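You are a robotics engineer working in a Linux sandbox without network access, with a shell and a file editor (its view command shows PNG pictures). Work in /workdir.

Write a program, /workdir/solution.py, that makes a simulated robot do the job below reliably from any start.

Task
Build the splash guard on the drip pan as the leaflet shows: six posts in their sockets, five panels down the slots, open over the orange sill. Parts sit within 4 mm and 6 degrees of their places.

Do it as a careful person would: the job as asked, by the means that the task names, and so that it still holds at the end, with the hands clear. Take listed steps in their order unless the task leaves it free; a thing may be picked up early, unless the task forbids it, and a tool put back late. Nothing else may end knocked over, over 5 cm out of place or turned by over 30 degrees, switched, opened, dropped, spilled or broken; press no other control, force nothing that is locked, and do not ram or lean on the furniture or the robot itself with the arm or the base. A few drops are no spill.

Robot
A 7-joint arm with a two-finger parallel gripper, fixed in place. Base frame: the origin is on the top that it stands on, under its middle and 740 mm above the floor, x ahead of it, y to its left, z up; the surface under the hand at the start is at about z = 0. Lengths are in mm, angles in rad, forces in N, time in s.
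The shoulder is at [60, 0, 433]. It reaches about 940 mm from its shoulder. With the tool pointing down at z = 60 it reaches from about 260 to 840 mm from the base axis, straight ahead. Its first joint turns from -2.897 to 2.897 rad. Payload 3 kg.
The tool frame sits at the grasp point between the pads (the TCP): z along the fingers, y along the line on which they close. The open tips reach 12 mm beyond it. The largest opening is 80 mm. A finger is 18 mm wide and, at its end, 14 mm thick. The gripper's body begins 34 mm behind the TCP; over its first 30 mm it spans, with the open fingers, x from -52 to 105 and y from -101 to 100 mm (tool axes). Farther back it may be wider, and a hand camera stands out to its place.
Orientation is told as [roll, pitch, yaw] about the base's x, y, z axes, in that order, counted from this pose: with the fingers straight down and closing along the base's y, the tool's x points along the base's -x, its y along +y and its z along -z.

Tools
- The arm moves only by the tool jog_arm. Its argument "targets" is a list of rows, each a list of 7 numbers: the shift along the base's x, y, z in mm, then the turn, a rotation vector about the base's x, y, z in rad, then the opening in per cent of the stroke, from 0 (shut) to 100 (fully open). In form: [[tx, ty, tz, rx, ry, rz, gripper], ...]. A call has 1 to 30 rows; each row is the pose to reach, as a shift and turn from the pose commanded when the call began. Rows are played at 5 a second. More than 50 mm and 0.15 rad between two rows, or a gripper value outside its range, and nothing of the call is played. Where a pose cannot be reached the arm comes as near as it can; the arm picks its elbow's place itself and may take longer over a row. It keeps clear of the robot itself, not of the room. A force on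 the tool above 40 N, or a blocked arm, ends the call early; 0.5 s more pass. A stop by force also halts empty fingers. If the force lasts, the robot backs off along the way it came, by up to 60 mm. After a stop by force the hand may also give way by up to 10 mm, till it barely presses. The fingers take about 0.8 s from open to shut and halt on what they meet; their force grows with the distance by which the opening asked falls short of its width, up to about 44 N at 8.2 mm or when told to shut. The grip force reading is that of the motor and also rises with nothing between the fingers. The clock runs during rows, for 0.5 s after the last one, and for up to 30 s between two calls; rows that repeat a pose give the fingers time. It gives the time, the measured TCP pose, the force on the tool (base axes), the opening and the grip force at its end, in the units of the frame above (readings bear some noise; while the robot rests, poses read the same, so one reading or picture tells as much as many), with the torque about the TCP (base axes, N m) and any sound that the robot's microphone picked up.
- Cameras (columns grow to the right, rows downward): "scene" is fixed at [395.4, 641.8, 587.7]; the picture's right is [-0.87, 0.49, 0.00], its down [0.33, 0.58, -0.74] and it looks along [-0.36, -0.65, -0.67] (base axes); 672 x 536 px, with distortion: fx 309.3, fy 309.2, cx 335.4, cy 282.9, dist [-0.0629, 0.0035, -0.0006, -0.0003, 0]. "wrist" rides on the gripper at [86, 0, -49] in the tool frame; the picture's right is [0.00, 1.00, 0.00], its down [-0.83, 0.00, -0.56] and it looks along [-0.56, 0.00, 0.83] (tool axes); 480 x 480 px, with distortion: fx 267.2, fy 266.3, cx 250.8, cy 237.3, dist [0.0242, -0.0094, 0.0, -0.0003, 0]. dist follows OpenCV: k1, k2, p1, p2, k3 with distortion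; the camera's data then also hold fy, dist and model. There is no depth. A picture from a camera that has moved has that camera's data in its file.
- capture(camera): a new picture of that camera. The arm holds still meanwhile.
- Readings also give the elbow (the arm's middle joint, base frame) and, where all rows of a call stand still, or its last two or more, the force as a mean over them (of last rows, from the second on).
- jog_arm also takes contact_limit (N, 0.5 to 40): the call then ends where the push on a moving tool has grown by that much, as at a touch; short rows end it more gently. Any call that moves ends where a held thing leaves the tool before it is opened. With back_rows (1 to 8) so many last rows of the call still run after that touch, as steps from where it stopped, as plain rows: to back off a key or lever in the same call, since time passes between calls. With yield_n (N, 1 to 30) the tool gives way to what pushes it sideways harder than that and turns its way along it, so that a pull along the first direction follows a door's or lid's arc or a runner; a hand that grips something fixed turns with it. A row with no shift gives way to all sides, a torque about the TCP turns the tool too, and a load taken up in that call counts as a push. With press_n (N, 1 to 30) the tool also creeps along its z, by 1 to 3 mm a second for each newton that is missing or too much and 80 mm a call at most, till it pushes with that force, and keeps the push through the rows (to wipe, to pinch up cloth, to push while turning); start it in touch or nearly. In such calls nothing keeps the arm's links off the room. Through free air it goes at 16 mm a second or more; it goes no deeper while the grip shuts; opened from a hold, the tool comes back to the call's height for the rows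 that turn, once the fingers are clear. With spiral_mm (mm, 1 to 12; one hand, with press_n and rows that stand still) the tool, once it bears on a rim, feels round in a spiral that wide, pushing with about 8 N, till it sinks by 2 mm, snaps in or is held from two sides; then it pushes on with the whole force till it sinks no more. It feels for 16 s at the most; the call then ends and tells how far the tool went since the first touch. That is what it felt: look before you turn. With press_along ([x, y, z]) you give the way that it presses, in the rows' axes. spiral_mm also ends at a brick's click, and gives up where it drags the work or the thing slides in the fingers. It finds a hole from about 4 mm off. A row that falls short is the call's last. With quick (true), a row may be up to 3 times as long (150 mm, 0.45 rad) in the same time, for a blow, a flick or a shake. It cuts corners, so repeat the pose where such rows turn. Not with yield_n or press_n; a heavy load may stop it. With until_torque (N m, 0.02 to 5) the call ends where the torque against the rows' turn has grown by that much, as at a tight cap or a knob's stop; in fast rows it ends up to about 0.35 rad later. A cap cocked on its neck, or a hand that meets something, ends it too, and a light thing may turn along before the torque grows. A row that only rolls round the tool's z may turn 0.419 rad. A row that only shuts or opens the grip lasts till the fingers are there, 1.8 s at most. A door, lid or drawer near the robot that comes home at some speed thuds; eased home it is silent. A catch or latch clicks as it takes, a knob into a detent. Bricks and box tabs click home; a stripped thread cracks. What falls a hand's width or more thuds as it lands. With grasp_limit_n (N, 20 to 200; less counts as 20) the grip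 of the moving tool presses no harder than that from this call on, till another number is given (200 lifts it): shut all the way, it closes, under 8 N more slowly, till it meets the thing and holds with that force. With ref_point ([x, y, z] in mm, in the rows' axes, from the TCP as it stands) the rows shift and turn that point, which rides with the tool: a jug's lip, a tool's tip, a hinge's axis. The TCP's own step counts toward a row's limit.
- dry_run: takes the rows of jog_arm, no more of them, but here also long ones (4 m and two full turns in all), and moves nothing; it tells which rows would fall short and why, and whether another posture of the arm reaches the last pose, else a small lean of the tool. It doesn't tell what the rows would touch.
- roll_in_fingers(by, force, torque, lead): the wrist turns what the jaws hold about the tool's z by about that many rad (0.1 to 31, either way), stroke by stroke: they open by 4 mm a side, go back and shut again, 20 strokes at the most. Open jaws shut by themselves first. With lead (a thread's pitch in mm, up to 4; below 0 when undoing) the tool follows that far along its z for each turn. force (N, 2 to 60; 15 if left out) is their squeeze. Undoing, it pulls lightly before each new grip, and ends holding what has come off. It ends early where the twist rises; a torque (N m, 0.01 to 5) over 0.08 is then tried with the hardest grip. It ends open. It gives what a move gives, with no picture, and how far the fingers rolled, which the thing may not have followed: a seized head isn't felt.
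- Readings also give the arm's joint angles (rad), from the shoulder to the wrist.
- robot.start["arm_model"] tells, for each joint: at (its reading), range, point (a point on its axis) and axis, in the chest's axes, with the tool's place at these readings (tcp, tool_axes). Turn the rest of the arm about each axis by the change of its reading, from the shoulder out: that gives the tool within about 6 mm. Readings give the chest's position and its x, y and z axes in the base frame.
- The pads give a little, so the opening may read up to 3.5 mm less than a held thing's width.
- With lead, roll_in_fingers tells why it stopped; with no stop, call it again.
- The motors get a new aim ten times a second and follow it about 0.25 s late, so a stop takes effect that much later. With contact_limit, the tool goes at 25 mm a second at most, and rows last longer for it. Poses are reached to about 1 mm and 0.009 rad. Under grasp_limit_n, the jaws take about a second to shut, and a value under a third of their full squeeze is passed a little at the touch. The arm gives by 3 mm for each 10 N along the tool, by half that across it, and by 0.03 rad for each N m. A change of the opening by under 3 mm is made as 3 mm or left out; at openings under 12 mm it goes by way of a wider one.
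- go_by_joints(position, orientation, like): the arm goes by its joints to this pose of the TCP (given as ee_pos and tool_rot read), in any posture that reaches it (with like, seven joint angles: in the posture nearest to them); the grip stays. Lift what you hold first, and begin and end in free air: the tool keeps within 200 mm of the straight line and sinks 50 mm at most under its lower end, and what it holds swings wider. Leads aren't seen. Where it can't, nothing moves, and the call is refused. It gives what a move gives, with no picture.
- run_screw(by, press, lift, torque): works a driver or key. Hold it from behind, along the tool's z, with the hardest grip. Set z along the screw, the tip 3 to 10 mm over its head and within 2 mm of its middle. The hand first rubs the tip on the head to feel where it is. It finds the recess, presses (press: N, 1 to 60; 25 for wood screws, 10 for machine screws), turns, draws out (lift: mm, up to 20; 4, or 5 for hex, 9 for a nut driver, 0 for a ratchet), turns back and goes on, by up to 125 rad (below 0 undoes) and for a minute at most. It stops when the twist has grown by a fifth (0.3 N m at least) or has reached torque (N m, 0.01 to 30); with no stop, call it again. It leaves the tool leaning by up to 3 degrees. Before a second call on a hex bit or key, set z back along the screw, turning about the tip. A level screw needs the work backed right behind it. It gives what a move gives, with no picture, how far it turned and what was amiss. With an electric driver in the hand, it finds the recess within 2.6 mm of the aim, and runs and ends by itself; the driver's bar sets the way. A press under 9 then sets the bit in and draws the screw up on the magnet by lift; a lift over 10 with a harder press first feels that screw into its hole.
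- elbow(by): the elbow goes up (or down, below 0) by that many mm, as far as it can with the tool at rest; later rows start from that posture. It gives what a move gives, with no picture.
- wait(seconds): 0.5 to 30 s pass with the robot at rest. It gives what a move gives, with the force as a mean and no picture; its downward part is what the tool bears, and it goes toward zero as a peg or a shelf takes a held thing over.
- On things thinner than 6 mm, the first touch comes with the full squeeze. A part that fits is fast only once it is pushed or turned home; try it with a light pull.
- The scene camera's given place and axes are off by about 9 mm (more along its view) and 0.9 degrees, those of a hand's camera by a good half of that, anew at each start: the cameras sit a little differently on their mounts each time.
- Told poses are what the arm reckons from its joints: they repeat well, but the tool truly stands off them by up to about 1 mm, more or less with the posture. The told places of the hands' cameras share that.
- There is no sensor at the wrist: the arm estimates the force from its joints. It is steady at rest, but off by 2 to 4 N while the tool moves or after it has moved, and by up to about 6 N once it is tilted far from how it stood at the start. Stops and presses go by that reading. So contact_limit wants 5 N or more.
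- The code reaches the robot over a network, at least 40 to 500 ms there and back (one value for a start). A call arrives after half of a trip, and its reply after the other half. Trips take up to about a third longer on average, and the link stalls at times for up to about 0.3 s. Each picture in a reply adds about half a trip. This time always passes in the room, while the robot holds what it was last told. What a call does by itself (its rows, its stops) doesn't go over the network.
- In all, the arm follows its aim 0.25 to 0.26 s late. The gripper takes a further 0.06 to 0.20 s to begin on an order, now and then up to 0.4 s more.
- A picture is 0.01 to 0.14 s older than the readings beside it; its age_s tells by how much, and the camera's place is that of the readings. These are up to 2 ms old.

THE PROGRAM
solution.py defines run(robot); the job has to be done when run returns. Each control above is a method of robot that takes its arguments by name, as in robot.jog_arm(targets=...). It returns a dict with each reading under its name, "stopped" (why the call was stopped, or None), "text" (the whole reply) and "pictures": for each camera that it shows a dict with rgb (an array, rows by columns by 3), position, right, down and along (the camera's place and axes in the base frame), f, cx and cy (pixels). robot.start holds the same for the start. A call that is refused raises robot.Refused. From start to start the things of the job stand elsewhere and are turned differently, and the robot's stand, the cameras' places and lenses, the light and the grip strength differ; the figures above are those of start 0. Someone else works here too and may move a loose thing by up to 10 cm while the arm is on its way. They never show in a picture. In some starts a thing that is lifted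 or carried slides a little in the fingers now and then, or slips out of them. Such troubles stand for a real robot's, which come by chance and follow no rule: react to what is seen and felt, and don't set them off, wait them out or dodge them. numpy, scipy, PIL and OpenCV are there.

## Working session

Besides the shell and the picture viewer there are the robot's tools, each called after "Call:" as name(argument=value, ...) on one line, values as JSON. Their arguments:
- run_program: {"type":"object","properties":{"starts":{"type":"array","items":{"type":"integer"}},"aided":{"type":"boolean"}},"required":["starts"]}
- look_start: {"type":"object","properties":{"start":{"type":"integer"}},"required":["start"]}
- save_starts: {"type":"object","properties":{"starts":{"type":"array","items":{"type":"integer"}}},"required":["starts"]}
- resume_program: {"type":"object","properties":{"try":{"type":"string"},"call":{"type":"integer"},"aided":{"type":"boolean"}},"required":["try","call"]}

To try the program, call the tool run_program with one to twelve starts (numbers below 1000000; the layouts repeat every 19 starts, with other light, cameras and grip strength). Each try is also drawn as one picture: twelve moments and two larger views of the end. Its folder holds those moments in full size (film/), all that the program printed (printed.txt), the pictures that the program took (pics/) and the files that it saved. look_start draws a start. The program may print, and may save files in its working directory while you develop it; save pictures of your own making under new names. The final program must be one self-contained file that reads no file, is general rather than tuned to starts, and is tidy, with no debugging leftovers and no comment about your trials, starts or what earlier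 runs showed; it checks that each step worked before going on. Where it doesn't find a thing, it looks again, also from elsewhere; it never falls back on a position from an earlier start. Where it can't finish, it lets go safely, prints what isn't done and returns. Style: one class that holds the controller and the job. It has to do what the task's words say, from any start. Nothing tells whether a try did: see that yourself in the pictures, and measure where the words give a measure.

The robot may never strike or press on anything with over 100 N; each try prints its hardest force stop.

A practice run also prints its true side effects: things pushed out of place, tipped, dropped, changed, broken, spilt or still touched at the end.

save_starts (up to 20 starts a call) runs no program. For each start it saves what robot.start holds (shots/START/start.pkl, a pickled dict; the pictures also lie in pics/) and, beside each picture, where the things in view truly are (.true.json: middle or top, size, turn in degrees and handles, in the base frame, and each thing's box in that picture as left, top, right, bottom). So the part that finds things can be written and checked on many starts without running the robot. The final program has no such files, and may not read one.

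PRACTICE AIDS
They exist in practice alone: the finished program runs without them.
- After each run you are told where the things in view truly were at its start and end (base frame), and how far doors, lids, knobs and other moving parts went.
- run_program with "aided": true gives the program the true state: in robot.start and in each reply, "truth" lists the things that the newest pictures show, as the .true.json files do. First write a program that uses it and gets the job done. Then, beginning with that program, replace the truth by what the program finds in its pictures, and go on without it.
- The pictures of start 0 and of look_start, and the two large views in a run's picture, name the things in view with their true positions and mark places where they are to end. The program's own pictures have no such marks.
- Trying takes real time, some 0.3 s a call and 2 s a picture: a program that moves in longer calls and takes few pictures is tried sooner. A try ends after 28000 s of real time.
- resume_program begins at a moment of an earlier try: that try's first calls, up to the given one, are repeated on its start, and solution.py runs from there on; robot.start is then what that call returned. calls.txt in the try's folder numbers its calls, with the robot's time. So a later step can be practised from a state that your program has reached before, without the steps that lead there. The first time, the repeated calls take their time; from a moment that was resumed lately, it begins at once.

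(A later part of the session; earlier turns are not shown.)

Call:
run_program(starts=[1019,1020,1021,1022,1023,1024,1025,1026,1027,1028,1029,1030])

```text
start 1019: the program ran to its end; ended at 382 s after 234 calls; force stops 0; side effects: none; picture: runs/066_start1019/film.png
truly, at the start (base frame, mm): hexagonal drip pan middle [494.0, 64.0, 27.0], turned 33.0 degrees; slotted corner post middle [755.0, 380.0, 60.0], turned -135.0 degrees; slotted corner post middle [709.0, 334.0, 60.0], turned -110.0 degrees; slotted corner post middle [663.0, 288.0, 60.0], turned -85.0 degrees; slotted corner post middle [819.0, 317.0, 60.0], turned -60.0 degrees; slotted corner post middle [773.0, 271.0, 60.0], turned -35.0 degrees; slotted corner post middle [727.0, 225.0, 60.0], turned -10.0 degrees; guard panel middle [246.0, -58.0, 48.0], turned -135.0 degrees; guard panel middle [280.0, -92.0, 48.0], turned -135.0 degrees; guard panel middle [314.0, -126.0, 48.0], turned -135.0 degrees; guard panel middle [348.0, -160.0, 48.0], turned -135.0 degrees; guard panel middle [382.0, -194.0, 48.0], turned -135.0 degrees; splash guard leaflet middle [718.0, -106.0, 133.0], turned -135.0 degrees; splash guard kit board middle [529.0, 83.0, 14.0], turned -135.0 degrees
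truly, at the end (base frame, mm): hexagonal drip pan middle [495.0, 64.0, 27.0], turned 33.0 degrees; slotted corner post middle [489.0, 199.0, 66.0], turned -147.0 degrees; slotted corner post middle [609.0, 137.0, 66.0], turned 153.0 degrees; slotted corner post middle [616.0, 2.0, 66.0], turned -147.0 degrees; slotted corner post middle [375.0, 126.0, 66.0], turned 153.0 degrees; slotted corner post middle [382.0, -9.0, 66.0], turned -147.0 degrees; slotted corner post middle [502.0, -71.0, 66.0], turned -87.0 degrees; guard panel middle [432.0, 162.0, 72.0], turned -147.0 degrees; guard panel middle [550.0, 168.0, 72.0], turned -27.0 degrees; guard panel middle [379.0, 58.0, 72.0], turned -87.0 degrees; guard panel middle [443.0, -40.0, 72.0], turned 153.0 degrees; guard panel middle [613.0, 70.0, 72.0], turned -87.0 degrees; splash guard kit board middle [529.0, 83.0, 14.0], turned -135.0 degrees; splash guard leaflet middle [718.0, -106.0, 133.0], turned -135.0 degrees
The splash guard is built.

start 1020: the program ran to its end; ended at 390 s after 255 calls; force stops 0; side effects: none; picture: runs/066_start1020/film.png
truly, at the start (base frame, mm): hexagonal drip pan middle [497.0, 153.0, 27.0], turned 52.0 degrees; slotted corner post middle [755.0, 380.0, 60.0], turned -135.0 degrees; slotted corner post middle [709.0, 334.0, 60.0], turned -110.0 degrees; slotted corner post middle [663.0, 288.0, 60.0], turned -85.0 degrees; slotted corner post middle [819.0, 317.0, 60.0], turned -60.0 degrees; slotted corner post middle [773.0, 271.0, 60.0], turned -35.0 degrees; slotted corner post middle [727.0, 225.0, 60.0], turned -10.0 degrees; guard panel middle [246.0, -58.0, 48.0], turned -135.0 degrees; guard panel middle [280.0, -92.0, 48.0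], turned -135.0 degrees; guard panel middle [314.0, -126.0, 48.0], turned -135.0 degrees; guard panel middle [348.0, -160.0, 48.0], turned -135.0 degrees; guard panel middle [382.0, -194.0, 48.0], turned -135.0 degrees
truly, at the end (base frame, mm): hexagonal drip pan middle [497.0, 153.0, 27.0], turned 52.0 degrees; slotted corner post middle [363.0, 172.0, 66.0], turned 52.0 degrees; slotted corner post middle [413.0, 47.0, 66.0], turned -128.0 degrees; slotted corner post middle [547.0, 28.0, 66.0], turned 172.0 degrees; slotted corner post middle [446.0, 278.0, 66.0], turned -128.0 degrees; slotted corner post middle [580.0, 259.0, 66.0], turned -68.0 degrees; slotted corner post middle [630.0, 134.0, 66.0], turned -8.0 degrees; guard panel middle [404.0, 225.0, 72.0], turned -128.0 degrees; guard panel middle [514.0, 269.0, 72.0], turned -8.0 degrees; guard panel middle [388.0, 109.0, 72.0], turned -68.0 degrees; guard panel middle [605.0, 196.0, 72.0], turned -68.0 degrees; guard panel middle [481.0, 37.0, 72.0], turned -8.0 degrees; splash guard kit board middle [529.0, 83.0, 14.0], turned -135.0 degrees; splash guard leaflet middle [718.0, -106.0, 133.0], turned -135.0 degrees
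Setback: stopped in row 3: the held thing left the tool; the commanded pose is now the measured one.
Setback: stopped in row 3: the held thing left the tool; the commanded pose is now the measured one.
The splash guard is built.

start 1021: the program ran to its end; ended at 448 s after 245 calls; force stops 0; side effects: none; picture: runs/066_start1021/film.png
truly, at the start (base frame, mm): hexagonal drip pan middle [384.0, 73.0, 27.0], turned -54.0 degrees; slotted corner post middle [685.0, 310.0, 60.0], turned -135.0 degrees; slotted corner post middle [639.0, 264.0, 60.0], turned -110.0 degrees; slotted corner post middle [593.0, 218.0, 60.0], turned -85.0 degrees; slotted corner post middle [748.0, 246.0, 60.0], turned -60.0 degrees; slotted corner post middle [702.0, 200.0, 60.0], turned -35.0 degrees; slotted corner post middle [656.0, 154.0, 60.0], turned -10.0 degrees; guard panel middle [175.0, -129.0, 48.0], turned -135.0 degrees; guard panel middle [209.0, -163.0, 48.0], turned -135.0 degrees; guard panel middle [243.0, -197.0, 48.0], turned -135.0 degrees; guard panel middle [277.0, -231.0, 48.0], turned -135.0 degrees; guard panel middle [311.0, -265.0, 48.0], turned -135.0 degrees; splash guard kit board middle [458.0, 13.0, 14.0], turned -135.0 degrees; rumpled yellow t-shirt middle [806.0, 443.0, 36.0], its own corners (two of the hem, then the upper outer ends) [[863.0, 498.0, 2.0], [819.0, 440.0, 2.0], [707.0, 475.0, 1.0], [904.0, 423.0, 1.0]], the middle of its top edge [739.0, 393.0, 5.0], 19% lying open
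truly, at the end (base frame, mm): hexagonal drip pan middle [385.0, 73.0, 27.0], turned -54.0 degrees; slotted corner post middle [250.0, 59.0, 66.0], turned 66.0 degrees; slotted corner post middle [329.0, -50.0, 66.0], turned 125.0 degrees; slotted corner post middle [463.0, -36.0, 66.0], turned -175.0 degrees; slotted corner post middle [306.0, 183.0, 66.0], turned -114.0 degrees; slotted corner post middle [440.0, 196.0, 66.0], turned -54.0 degrees; slotted corner post middle [519.0, 86.0, 66.0], turned 6.0 degrees; guard panel middle [374.0, 189.0, 72.0], turned -174.0 degrees; guard panel middle [480.0, 141.0, 72.0], turned -54.0 degrees; guard panel middle [278.0, 122.0, 72.0], turned -114.0 degrees; guard panel middle [397.0, -43.0, 72.0], turned -174.0 degrees; guard panel middle [492.0, 26.0, 72.0], turned -114.0 degrees; splash guard kit board middle [458.0, 13.0, 14.0], turned -135.0 degrees
The splash guard is built.

start 1022: the program ran to its end; ended at 381 s after 236 calls; force stops 0; side effects: none; picture: runs/066_start1022/film.png
truly, at the start (base frame, mm): hexagonal drip pan middle [487.0, 165.0, 27.0], turned 123.0 degrees; slotted corner post middle [755.0, 380.0, 60.0], turned -135.0 degrees; slotted corner post middle [709.0, 334.0, 60.0], turned -110.0 degrees; slotted corner post middle [663.0, 288.0, 60.0], turned -85.0 degrees; slotted corner post middle [819.0, 317.0, 60.0], turned -60.0 degrees; slotted corner post middle [773.0, 271.0, 60.0], turned -35.0 degrees; slotted corner post middle [727.0, 225.0, 60.0], turned -10.0 degrees; guard panel middle [280.0, -92.0, 48.0], turned -135.0 degrees; guard panel middle [314.0, -126.0, 48.0], turned -135.0 degrees; guard panel middle [348.0, -160.0, 48.0], turned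 -135.0 degrees; guard panel middle [382.0, -194.0, 48.0], turned -135.0 degrees
truly, at the end (base frame, mm): hexagonal drip pan middle [486.0, 166.0, 27.0], turned 122.0 degrees; slotted corner post middle [352.0, 160.0, 66.0], turned 62.0 degrees; slotted corner post middle [424.0, 46.0, 66.0], turned -117.0 degrees; slotted corner post middle [559.0, 51.0, 66.0], turned -177.0 degrees; slotted corner post middle [414.0, 279.0, 66.0], turned -118.0 degrees; slotted corner post middle [549.0, 285.0, 66.0], turned -58.0 degrees; slotted corner post middle [621.0, 171.0, 66.0], turned 2.0 degrees; guard panel middle [383.0, 220.0, 72.0], turned -118.0 degrees; guard panel middle [483.0, 282.0, 72.0], turned 2.0 degrees; guard panel middle [388.0, 103.0, 72.0], turned -58.0 degrees; guard panel middle [491.0, 49.0, 72.0], turned 2.0 degrees; guard panel middle [590.0, 111.0, 72.0], turned -118.0 degrees; splash guard kit board middle [529.0, 83.0, 14.0], turned -135.0 degrees; splash guard leaflet middle [718.0, -106.0, 133.0], turned -135.0 degrees
The splash guard is built.

start 1023: the program ran to its end; ended at 378 s after 233 calls; force stops 0; side effects: none; picture: runs/066_start1023/film.png
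truly, at the start (base frame, mm): hexagonal drip pan middle [433.0, -197.0, 27.0], turned 87.0 degrees; slotted corner post middle [803.0, -265.0, 60.0], turned 180.0 degrees; slotted corner post middle [738.0, -265.0, 60.0], turned -155.0 degrees; slotted corner post middle [673.0, -265.0, 60.0], turned -130.0 degrees; slotted corner post middle [803.0, -355.0, 60.0], turned -105.0 degrees; slotted corner post middle [738.0, -355.0, 60.0], turned -80.0 degrees; slotted corner post middle [673.0, -355.0, 60.0], turned -55.0 degrees; guard panel middle [133.0, -215.0, 48.0], turned 180.0 degrees; guard panel middle [133.0, -263.0, 48.0], turned 180.0 degrees; guard panel middle [133.0, -311.0, 48.0], turned 180.0 degrees; guard panel middle [133.0, -359.0, 48.0], turned 180.0 degrees; guard panel middle [133.0, -407.0, 48.0], turned 180.0 degrees; splash guard kit board middle [433.0, -315.0, 14.0], turned 180.0 degrees; splash guard leaflet middle [433.0, -583.0, 133.0], turned 180.0 degrees
truly, at the end (base frame, mm): hexagonal drip pan middle [432.0, -197.0, 27.0], turned 87.0 degrees; slotted corner post middle [319.0, -123.0, 66.0], turned 27.0 degrees; slotted corner post middle [312.0, -258.0, 66.0], turned -153.0 degrees; slotted corner post middle [425.0, -332.0, 66.0], turned 147.0 degrees; slotted corner post middle [439.0, -62.0, 66.0], turned 86.0 degrees; slotted corner post middle [552.0, -135.0, 66.0], turned -93.0 degrees; slotted corner post middle [545.0, -270.0, 66.0], turned -33.0 degrees; guard panel middle [496.0, -99.0, 72.0], turned -33.0 degrees; guard panel middle [379.0, -92.0, 72.0], turned -153.0 degrees; guard panel middle [315.0, -191.0, 72.0], turned -93.0 degrees; guard panel middle [369.0, -295.0, 72.0], turned -33.0 degrees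; guard panel middle [486.0, -301.0, 72.0], turned -153.0 degrees; splash guard kit board middle [433.0, -315.0, 14.0], turned 180.0 degrees; splash guard leaflet middle [433.0, -583.0, 133.0], turned 180.0 degrees
The splash guard is built.

start 1024: the program ran to its end; ended at 1018 s after 618 calls; force stops 0; side effects: none; picture: runs/066_start1024/film.png
truly, at the start (base frame, mm): hexagonal drip pan middle [479.0, 174.0, 27.0], turned -67.0 degrees; slotted corner post middle [755.0, 380.0, 60.0], turned -135.0 degrees; slotted corner post middle [709.0, 334.0, 60.0], turned -110.0 degrees; slotted corner post middle [663.0, 288.0, 60.0], turned -85.0 degrees; slotted corner post middle [819.0, 317.0, 60.0], turned -60.0 degrees; slotted corner post middle [773.0, 271.0, 60.0], turned -35.0 degrees; slotted corner post middle [727.0, 225.0, 60.0], turned -10.0 degrees; guard panel middle [246.0, -58.0, 48.0], turned -135.0 degrees; guard panel middle [280.0, -92.0, 48.0], turned -135.0 degrees; guard panel middle [314.0, -126.0, 48.0], turned -135.0 degrees; guard panel middle [348.0, -160.0, 48.0], turned -135.0 degrees; guard panel middle [382.0, -194.0, 48.0], turned -135.0 degrees; splash guard kit board middle [529.0, 83.0, 14.0], turned -135.0 degrees
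truly, at the end (base frame, mm): hexagonal drip pan middle [480.0, 174.0, 27.0], turned -67.0 degrees; slotted corner post middle [345.0, 190.0, 66.0], turned 53.0 degrees; slotted corner post middle [399.0, 66.0, 66.0], turned 113.0 degrees; slotted corner post middle [533.0, 49.0, 66.0], turned 173.0 degrees; slotted corner post middle [427.0, 298.0, 66.0], turned -127.0 degrees; slotted corner post middle [561.0, 282.0, 66.0], turned -67.0 degrees; slotted corner post middle [614.0, 157.0, 66.0], turned -7.0 degrees; guard panel middle [494.0, 290.0, 72.0], turned -7.0 degrees; guard panel middle [588.0, 220.0, 72.0], turned -67.0 degrees; guard panel middle [466.0, 58.0, 72.0], turned -7.0 degrees; guard panel middle [425.0, 154.0, 33.0], turned -159.0 degrees; guard panel middle [574.0, 104.0, 72.0], turned -127.0 degrees; splash guard kit board middle [529.0, 83.0, 14.0], turned -135.0 degrees; splash guard leaflet middle [718.0, -106.0, 133.0], turned -135.0 degrees
Setback: the held thing left the tool; the commanded pose is now the measured one.
Setback: the hand falls short of its aim.
Setback: the pan is not to be seen.
Setback: the pan is not to be seen.
Setback: the pan is not to be seen.
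Setback: the pan is not to be seen.
Setback: the pan is not to be seen.
Setback: the pan is not to be seen.
Setback: the pan is not to be seen.
Setback: the pan is not to be seen.
Setback: the pan is not to be seen.
Setback: the pan is not to be seen.
Not done: not in place: panel 5.

start 1025: the program ran to its end; ended at 407 s after 228 calls; force stops 0; side effects: none; picture: runs/066_start1025/film.png
truly, at the start (base frame, mm): hexagonal drip pan middle [451.0, -285.0, 27.0], turned 110.0 degrees; slotted corner post middle [788.0, -262.0, 60.0], turned -180.0 degrees; slotted corner post middle [723.0, -262.0, 60.0], turned -155.0 degrees; slotted corner post middle [658.0, -262.0, 60.0], turned -130.0 degrees; slotted corner post middle [788.0, -352.0, 60.0], turned -105.0 degrees; slotted corner post middle [723.0, -352.0, 60.0], turned -80.0 degrees; slotted corner post middle [658.0, -352.0, 60.0], turned -55.0 degrees; guard panel middle [118.0, -214.0, 48.0], turned -180.0 degrees; guard panel middle [118.0, -262.0, 48.0], turned -180.0 degrees; guard panel middle [118.0, -310.0, 48.0], turned -180.0 degrees; guard panel middle [118.0, -358.0, 48.0], turned -180.0 degrees; guard panel middle [118.0, -406.0, 48.0], turned -180.0 degrees; splash guard kit board middle [418.0, -313.0, 14.0], turned -180.0 degrees; splash guard leaflet middle [433.0, -583.0, 133.0], turned 180.0 degrees
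truly, at the end (base frame, mm): hexagonal drip pan middle [452.0, -285.0, 27.0], turned 110.0 degrees; slotted corner post middle [539.0, -182.0, 66.0], turned 170.0 degrees; slotted corner post middle [585.0, -309.0, 66.0], turned -130.0 degrees; slotted corner post middle [498.0, -412.0, 66.0], turned 170.0 degrees; slotted corner post middle [406.0, -158.0, 66.0], turned 110.0 degrees; slotted corner post middle [319.0, -261.0, 66.0], turned -71.0 degrees; slotted corner post middle [365.0, -388.0, 66.0], turned -131.0 degrees; guard panel middle [472.0, -170.0, 72.0], turned 170.0 degrees; guard panel middle [362.0, -210.0, 72.0], turned -130.0 degrees; guard panel middle [341.0, -325.0, 72.0], turned -70.0 degrees; guard panel middle [541.0, -361.0, 72.0], turned -130.0 degrees; guard panel middle [431.0, -401.0, 72.0], turned 170.0 degrees; splash guard kit board middle [418.0, -313.0, 14.0], turned -180.0 degrees; splash guard leaflet middle [433.0, -583.0, 133.0], turned 180.0 degrees
The splash guard is built.

start 1026: the program ran to its end; ended at 578 s after 329 calls; force stops 0; side effects: none; picture: runs/066_start1026/film.png
truly, at the start (base frame, mm): hexagonal drip pan middle [407.0, -234.0, 27.0], turned -12.0 degrees; slotted corner post middle [803.0, -265.0, 60.0], turned 180.0 degrees; slotted corner post middle [738.0, -265.0, 60.0], turned -155.0 degrees; slotted corner post middle [673.0, -265.0, 60.0], turned -130.0 degrees; slotted corner post middle [803.0, -355.0, 60.0], turned -105.0 degrees; slotted corner post middle [738.0, -355.0, 60.0], turned -80.0 degrees; slotted corner post middle [673.0, -355.0, 60.0], turned -55.0 degrees; guard panel middle [133.0, -215.0, 48.0], turned 180.0 degrees; guard panel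 middle [133.0, -263.0, 48.0], turned 180.0 degrees; guard panel middle [133.0, -311.0, 48.0], turned 180.0 degrees; guard panel middle [133.0, -359.0, 48.0], turned 180.0 degrees; guard panel middle [133.0, -407.0, 48.0], turned 180.0 degrees; splash guard leaflet middle [433.0, -583.0, 133.0], turned 180.0 degrees; splash guard kit board middle [433.0, -315.0, 14.0], turned 180.0 degrees
truly, at the end (base frame, mm): hexagonal drip pan middle [407.0, -235.0, 27.0], turned -12.0 degrees; slotted corner post middle [275.0, -207.0, 66.0], turned 49.0 degrees; slotted corner post middle [317.0, -335.0, 66.0], turned -133.0 degrees; slotted corner post middle [365.0, -106.0, 66.0], turned 108.0 degrees; slotted corner post middle [497.0, -134.0, 66.0], turned 168.0 degrees; slotted corner post middle [539.0, -262.0, 66.0], turned -132.0 degrees; slotted corner post middle [449.0, -363.0, 66.0], turned -72.0 degrees; guard panel middle [431.0, -120.0, 72.0], turned -12.0 degrees; guard panel middle [518.0, -198.0, 72.0], turned -72.0 degrees; guard panel middle [320.0, -157.0, 72.0], turned -132.0 degrees; guard panel middle [296.0, -270.0, 72.0], turned 108.0 degrees; guard panel middle [494.0, -313.0, 72.0], turned -132.0 degrees; splash guard kit board middle [433.0, -315.0, 14.0], turned 180.0 degrees; splash guard leaflet middle [433.0, -583.0, 133.0], turned 180.0 degrees
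Setback: stopped in row 4: the held thing left the tool; the commanded pose is now the measured one.
Setback: the held thing left the tool; the commanded pose is now the measured one.
The splash guard is built.

start 1027: the program ran to its end; ended at 358 s after 240 calls; force stops 0; side effects: none; picture: runs/066_start1027/film.png
truly, at the start (base frame, mm): hexagonal drip pan middle [335.0, -214.0, 27.0], turned -20.0 degrees; slotted corner post middle [703.0, -265.0, 60.0], turned 180.0 degrees; slotted corner post middle [638.0, -265.0, 60.0], turned -155.0 degrees; slotted corner post middle [573.0, -265.0, 60.0], turned -130.0 degrees; slotted corner post middle [703.0, -355.0, 60.0], turned -105.0 degrees; slotted corner post middle [638.0, -355.0, 60.0], turned -80.0 degrees; slotted corner post middle [573.0, -355.0, 60.0], turned -55.0 degrees; guard panel middle [33.0, -215.0, 48.0], turned 180.0 degrees; guard panel middle [33.0, -263.0, 48.0], turned 180.0 degrees; guard panel middle [33.0, -311.0, 48.0], turned 180.0 degrees; guard panel middle [33.0, -359.0, 48.0], turned 180.0 degrees; guard panel middle [33.0, -407.0, 48.0], turned 180.0 degrees; splash guard kit board middle [333.0, -315.0, 14.0], turned 180.0 degrees
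truly, at the end (base frame, mm): hexagonal drip pan middle [335.0, -214.0, 27.0], turned -20.0 degrees; slotted corner post middle [438.0, -127.0, 66.0], turned 160.0 degrees; slotted corner post middle [462.0, -260.0, 66.0], turned -139.0 degrees; slotted corner post middle [359.0, -347.0, 66.0], turned 160.0 degrees; slotted corner post middle [311.0, -81.0, 66.0], turned 100.0 degrees; slotted corner post middle [208.0, -169.0, 66.0], turned 160.0 degrees; slotted corner post middle [232.0, -302.0, 66.0], turned -139.0 degrees; guard panel middle [450.0, -194.0, 72.0], turned -80.0 degrees; guard panel middle [374.0, -104.0, 72.0], turned -20.0 degrees; guard panel middle [259.0, -125.0, 72.0], turned -140.0 degrees; guard panel middle [219.0, -235.0, 72.0], turned 100.0 degrees; guard panel middle [411.0, -303.0, 72.0], turned -140.0 degrees; splash guard kit board middle [333.0, -315.0, 14.0], turned 180.0 degrees
The splash guard is built.

start 1028: the program ran to its end; ended at 487 s after 254 calls; force stops 0; side effects: none; picture: runs/066_start1028/film.png
truly, at the start (base frame, mm): hexagonal drip pan middle [361.0, -56.0, 27.0], turned -59.0 degrees; slotted corner post middle [614.0, 239.0, 60.0], turned -135.0 degrees; slotted corner post middle [568.0, 193.0, 60.0], turned -110.0 degrees; slotted corner post middle [522.0, 147.0, 60.0], turned -85.0 degrees; slotted corner post middle [677.0, 175.0, 60.0], turned -60.0 degrees; slotted corner post middle [631.0, 129.0, 60.0], turned -35.0 degrees; slotted corner post middle [585.0, 83.0, 60.0], turned -10.0 degrees; guard panel middle [105.0, -199.0, 48.0], turned -135.0 degrees; guard panel middle [139.0, -233.0, 48.0], turned -135.0 degrees; guard panel middle [172.0, -267.0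, 48.0], turned -135.0 degrees; guard panel middle [206.0, -301.0, 48.0], turned -135.0 degrees; guard panel middle [240.0, -335.0, 48.0], turned -135.0 degrees; splash guard kit board middle [387.0, -58.0, 14.0], turned -135.0 degrees; rumpled yellow t-shirt middle [735.0, 372.0, 36.0], its own corners (two of the hem, then the upper outer ends) [[792.0, 428.0, 2.0], [748.0, 369.0, 2.0], [637.0, 404.0, 1.0], [833.0, 352.0, 1.0]], the middle of its top edge [668.0, 323.0, 5.0], 19% lying open
truly, at the end (base frame, mm): hexagonal drip pan middle [362.0, -55.0, 27.0], turned -59.0 degrees; slotted corner post middle [227.0, -59.0, 66.0], turned 61.0 degrees; slotted corner post middle [297.0, -174.0, 66.0], turned 2.0 degrees; slotted corner post middle [432.0, -170.0, 66.0], turned -179.0 degrees; slotted corner post middle [292.0, 60.0, 66.0], turned -119.0 degrees; slotted corner post middle [426.0, 63.0, 66.0], turned -58.0 degrees; slotted corner post middle [497.0, -52.0, 66.0], turned -119.0 degrees; guard panel middle [462.0, 5.0, 72.0], turned -59.0 degrees; guard panel middle [359.0, 61.0, 72.0], turned 1.0 degrees; guard panel middle [259.0, 1.0, 72.0], turned 61.0 degrees; guard panel middle [365.0, -172.0, 72.0], turned 2.0 degrees; guard panel middle [465.0, -111.0, 72.0], turned -119.0 degrees; splash guard kit board middle [387.0, -58.0, 14.0], turned -135.0 degrees; splash guard leaflet middle [577.0, -247.0, 133.0], turned -135.0 degrees
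The splash guard is built.

start 1029: the program ran to its end; ended at 389 s after 229 calls; force stops 0; side effects: none; picture: runs/066_start1029/film.png
truly, at the start (base frame, mm): hexagonal drip pan middle [450.0, -283.0, 27.0], turned -111.0 degrees; slotted corner post middle [803.0, -265.0, 60.0], turned 180.0 degrees; slotted corner post middle [738.0, -265.0, 60.0], turned -155.0 degrees; slotted corner post middle [673.0, -265.0, 60.0], turned -130.0 degrees; slotted corner post middle [803.0, -355.0, 60.0], turned -105.0 degrees; slotted corner post middle [738.0, -355.0, 60.0], turned -80.0 degrees; slotted corner post middle [673.0, -355.0, 60.0], turned -55.0 degrees; guard panel middle [133.0, -215.0, 48.0], turned 180.0 degrees; guard panel middle [133.0, -263.0, 48.0], turned 180.0 degrees; guard panel middle [133.0, -311.0, 48.0], turned 180.0 degrees; guard panel middle [133.0, -359.0, 48.0], turned 180.0 degrees; guard panel middle [133.0, -407.0, 48.0], turned 180.0 degrees; splash guard kit board middle [433.0, -315.0, 14.0], turned 180.0 degrees; splash guard leaflet middle [433.0, -583.0, 133.0], turned 180.0 degrees
truly, at the end (base frame, mm): hexagonal drip pan middle [449.0, -282.0, 27.0], turned -111.0 degrees; slotted corner post middle [364.0, -178.0, 66.0], turned 9.0 degrees; slotted corner post middle [315.0, -304.0, 66.0], turned -171.0 degrees; slotted corner post middle [401.0, -409.0, 66.0], turned 129.0 degrees; slotted corner post middle [497.0, -156.0, 66.0], turned -171.0 degrees; slotted corner post middle [583.0, -261.0, 66.0], turned -111.0 degrees; slotted corner post middle [534.0, -387.0, 66.0], turned -51.0 degrees; guard panel middle [541.0, -209.0, 72.0], turned -51.0 degrees; guard panel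 middle [431.0, -167.0, 72.0], turned -171.0 degrees; guard panel middle [559.0, -324.0, 72.0], turned -111.0 degrees; guard panel middle [358.0, -356.0, 72.0], turned -51.0 degrees; guard panel middle [468.0, -398.0, 72.0], turned -171.0 degrees; splash guard kit board middle [433.0, -315.0, 14.0], turned 180.0 degrees; splash guard leaflet middle [433.0, -583.0, 133.0], turned 180.0 degrees
The splash guard is built.

start 1030: the program ran to its end; ended at 393 s after 229 calls; force stops 0; side effects: none; picture: runs/066_start1030/film.png
truly, at the start (base frame, mm): hexagonal drip pan middle [405.0, -215.0, 27.0], turned -7.0 degrees; slotted corner post middle [803.0, -265.0, 60.0], turned 180.0 degrees; slotted corner post middle [738.0, -265.0, 60.0], turned -155.0 degrees; slotted corner post middle [673.0, -265.0, 60.0], turned -130.0 degrees; slotted corner post middle [803.0, -355.0, 60.0], turned -105.0 degrees; slotted corner post middle [738.0, -355.0, 60.0], turned -80.0 degrees; slotted corner post middle [673.0, -355.0, 60.0], turned -55.0 degrees; guard panel middle [133.0, -215.0, 48.0], turned 180.0 degrees; guard panel middle [133.0, -263.0, 48.0], turned 180.0 degrees; guard panel middle [133.0, -311.0, 48.0], turned 180.0 degrees; guard panel middle [133.0, -359.0, 48.0], turned 180.0 degrees; guard panel middle [133.0, -407.0, 48.0], turned 180.0 degrees; splash guard leaflet middle [433.0, -583.0, 133.0], turned 180.0 degrees
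truly, at the end (base frame, mm): hexagonal drip pan middle [405.0, -215.0, 27.0], turned -7.0 degrees; slotted corner post middle [486.0, -107.0, 66.0], turned 53.0 degrees; slotted corner post middle [539.0, -231.0, 66.0], turned -127.0 degrees; slotted corner post middle [459.0, -339.0, 66.0], turned 173.0 degrees; slotted corner post middle [352.0, -91.0, 66.0], turned 113.0 degrees; slotted corner post middle [271.0, -199.0, 66.0], turned 54.0 degrees; slotted corner post middle [325.0, -323.0, 66.0], turned -127.0 degrees; guard panel middle [419.0, -99.0, 72.0], turned -7.0 degrees; guard panel middle [513.0, -169.0, 72.0], turned -67.0 degrees; guard panel middle [311.0, -145.0, 72.0], turned -127.0 degrees; guard panel middle [299.0, -262.0, 72.0], turned 113.0 degrees; guard panel middle [499.0, -285.0, 72.0], turned -127.0 degrees; splash guard kit board middle [433.0, -315.0, 14.0], turned 180.0 degrees; splash guard leaflet middle [433.0, -583.0, 133.0], turned 180.0 degrees
The splash guard is built.
```

```bash
cd /workdir && ls runs | tail -20 && wc -l src/*.py solution.py && cat runs/066_start1024/printed.txt && ls runs/066_start1024 && ls runs/066_start1024/pics | wc -l
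```

```text
064_start1013
064_start1014
064_start1015
064_start1016
064_start1017
064_start1018
064_start1019
065_start1019
066_start1019
066_start1020
066_start1021
066_start1022
066_start1023
066_start1024
066_start1025
066_start1026
066_start1027
066_start1028
066_start1029
066_start1030
   221 src/10_head.py
   342 src/20_vision.py
    39 src/22_panel.py
    75 src/23_held.py
   102 src/24_fallen.py
    96 src/25_kinds.py
   419 src/30_motion.py
    76 src/40_job.py
   166 src/42_handling.py
   289 src/44_recovery.py
   117 src/48_work.py
  1942 solution.py
  3884 total
Setback: the held thing left the tool; the commanded pose is now the measured one.
Setback: the hand falls short of its aim.
Setback: the pan is not to be seen.
Setback: the pan is not to be seen.
Setback: the pan is not to be seen.
Setback: the pan is not to be seen.
Setback: the pan is not to be seen.
Setback: the pan is not to be seen.
Setback: the pan is not to be seen.
Setback: the pan is not to be seen.
Setback: the pan is not to be seen.
Setback: the pan is not to be seen.
Not done: not in place: panel 5.
calls.txt
film
film.png
pics
printed.txt
solution.py
388
```

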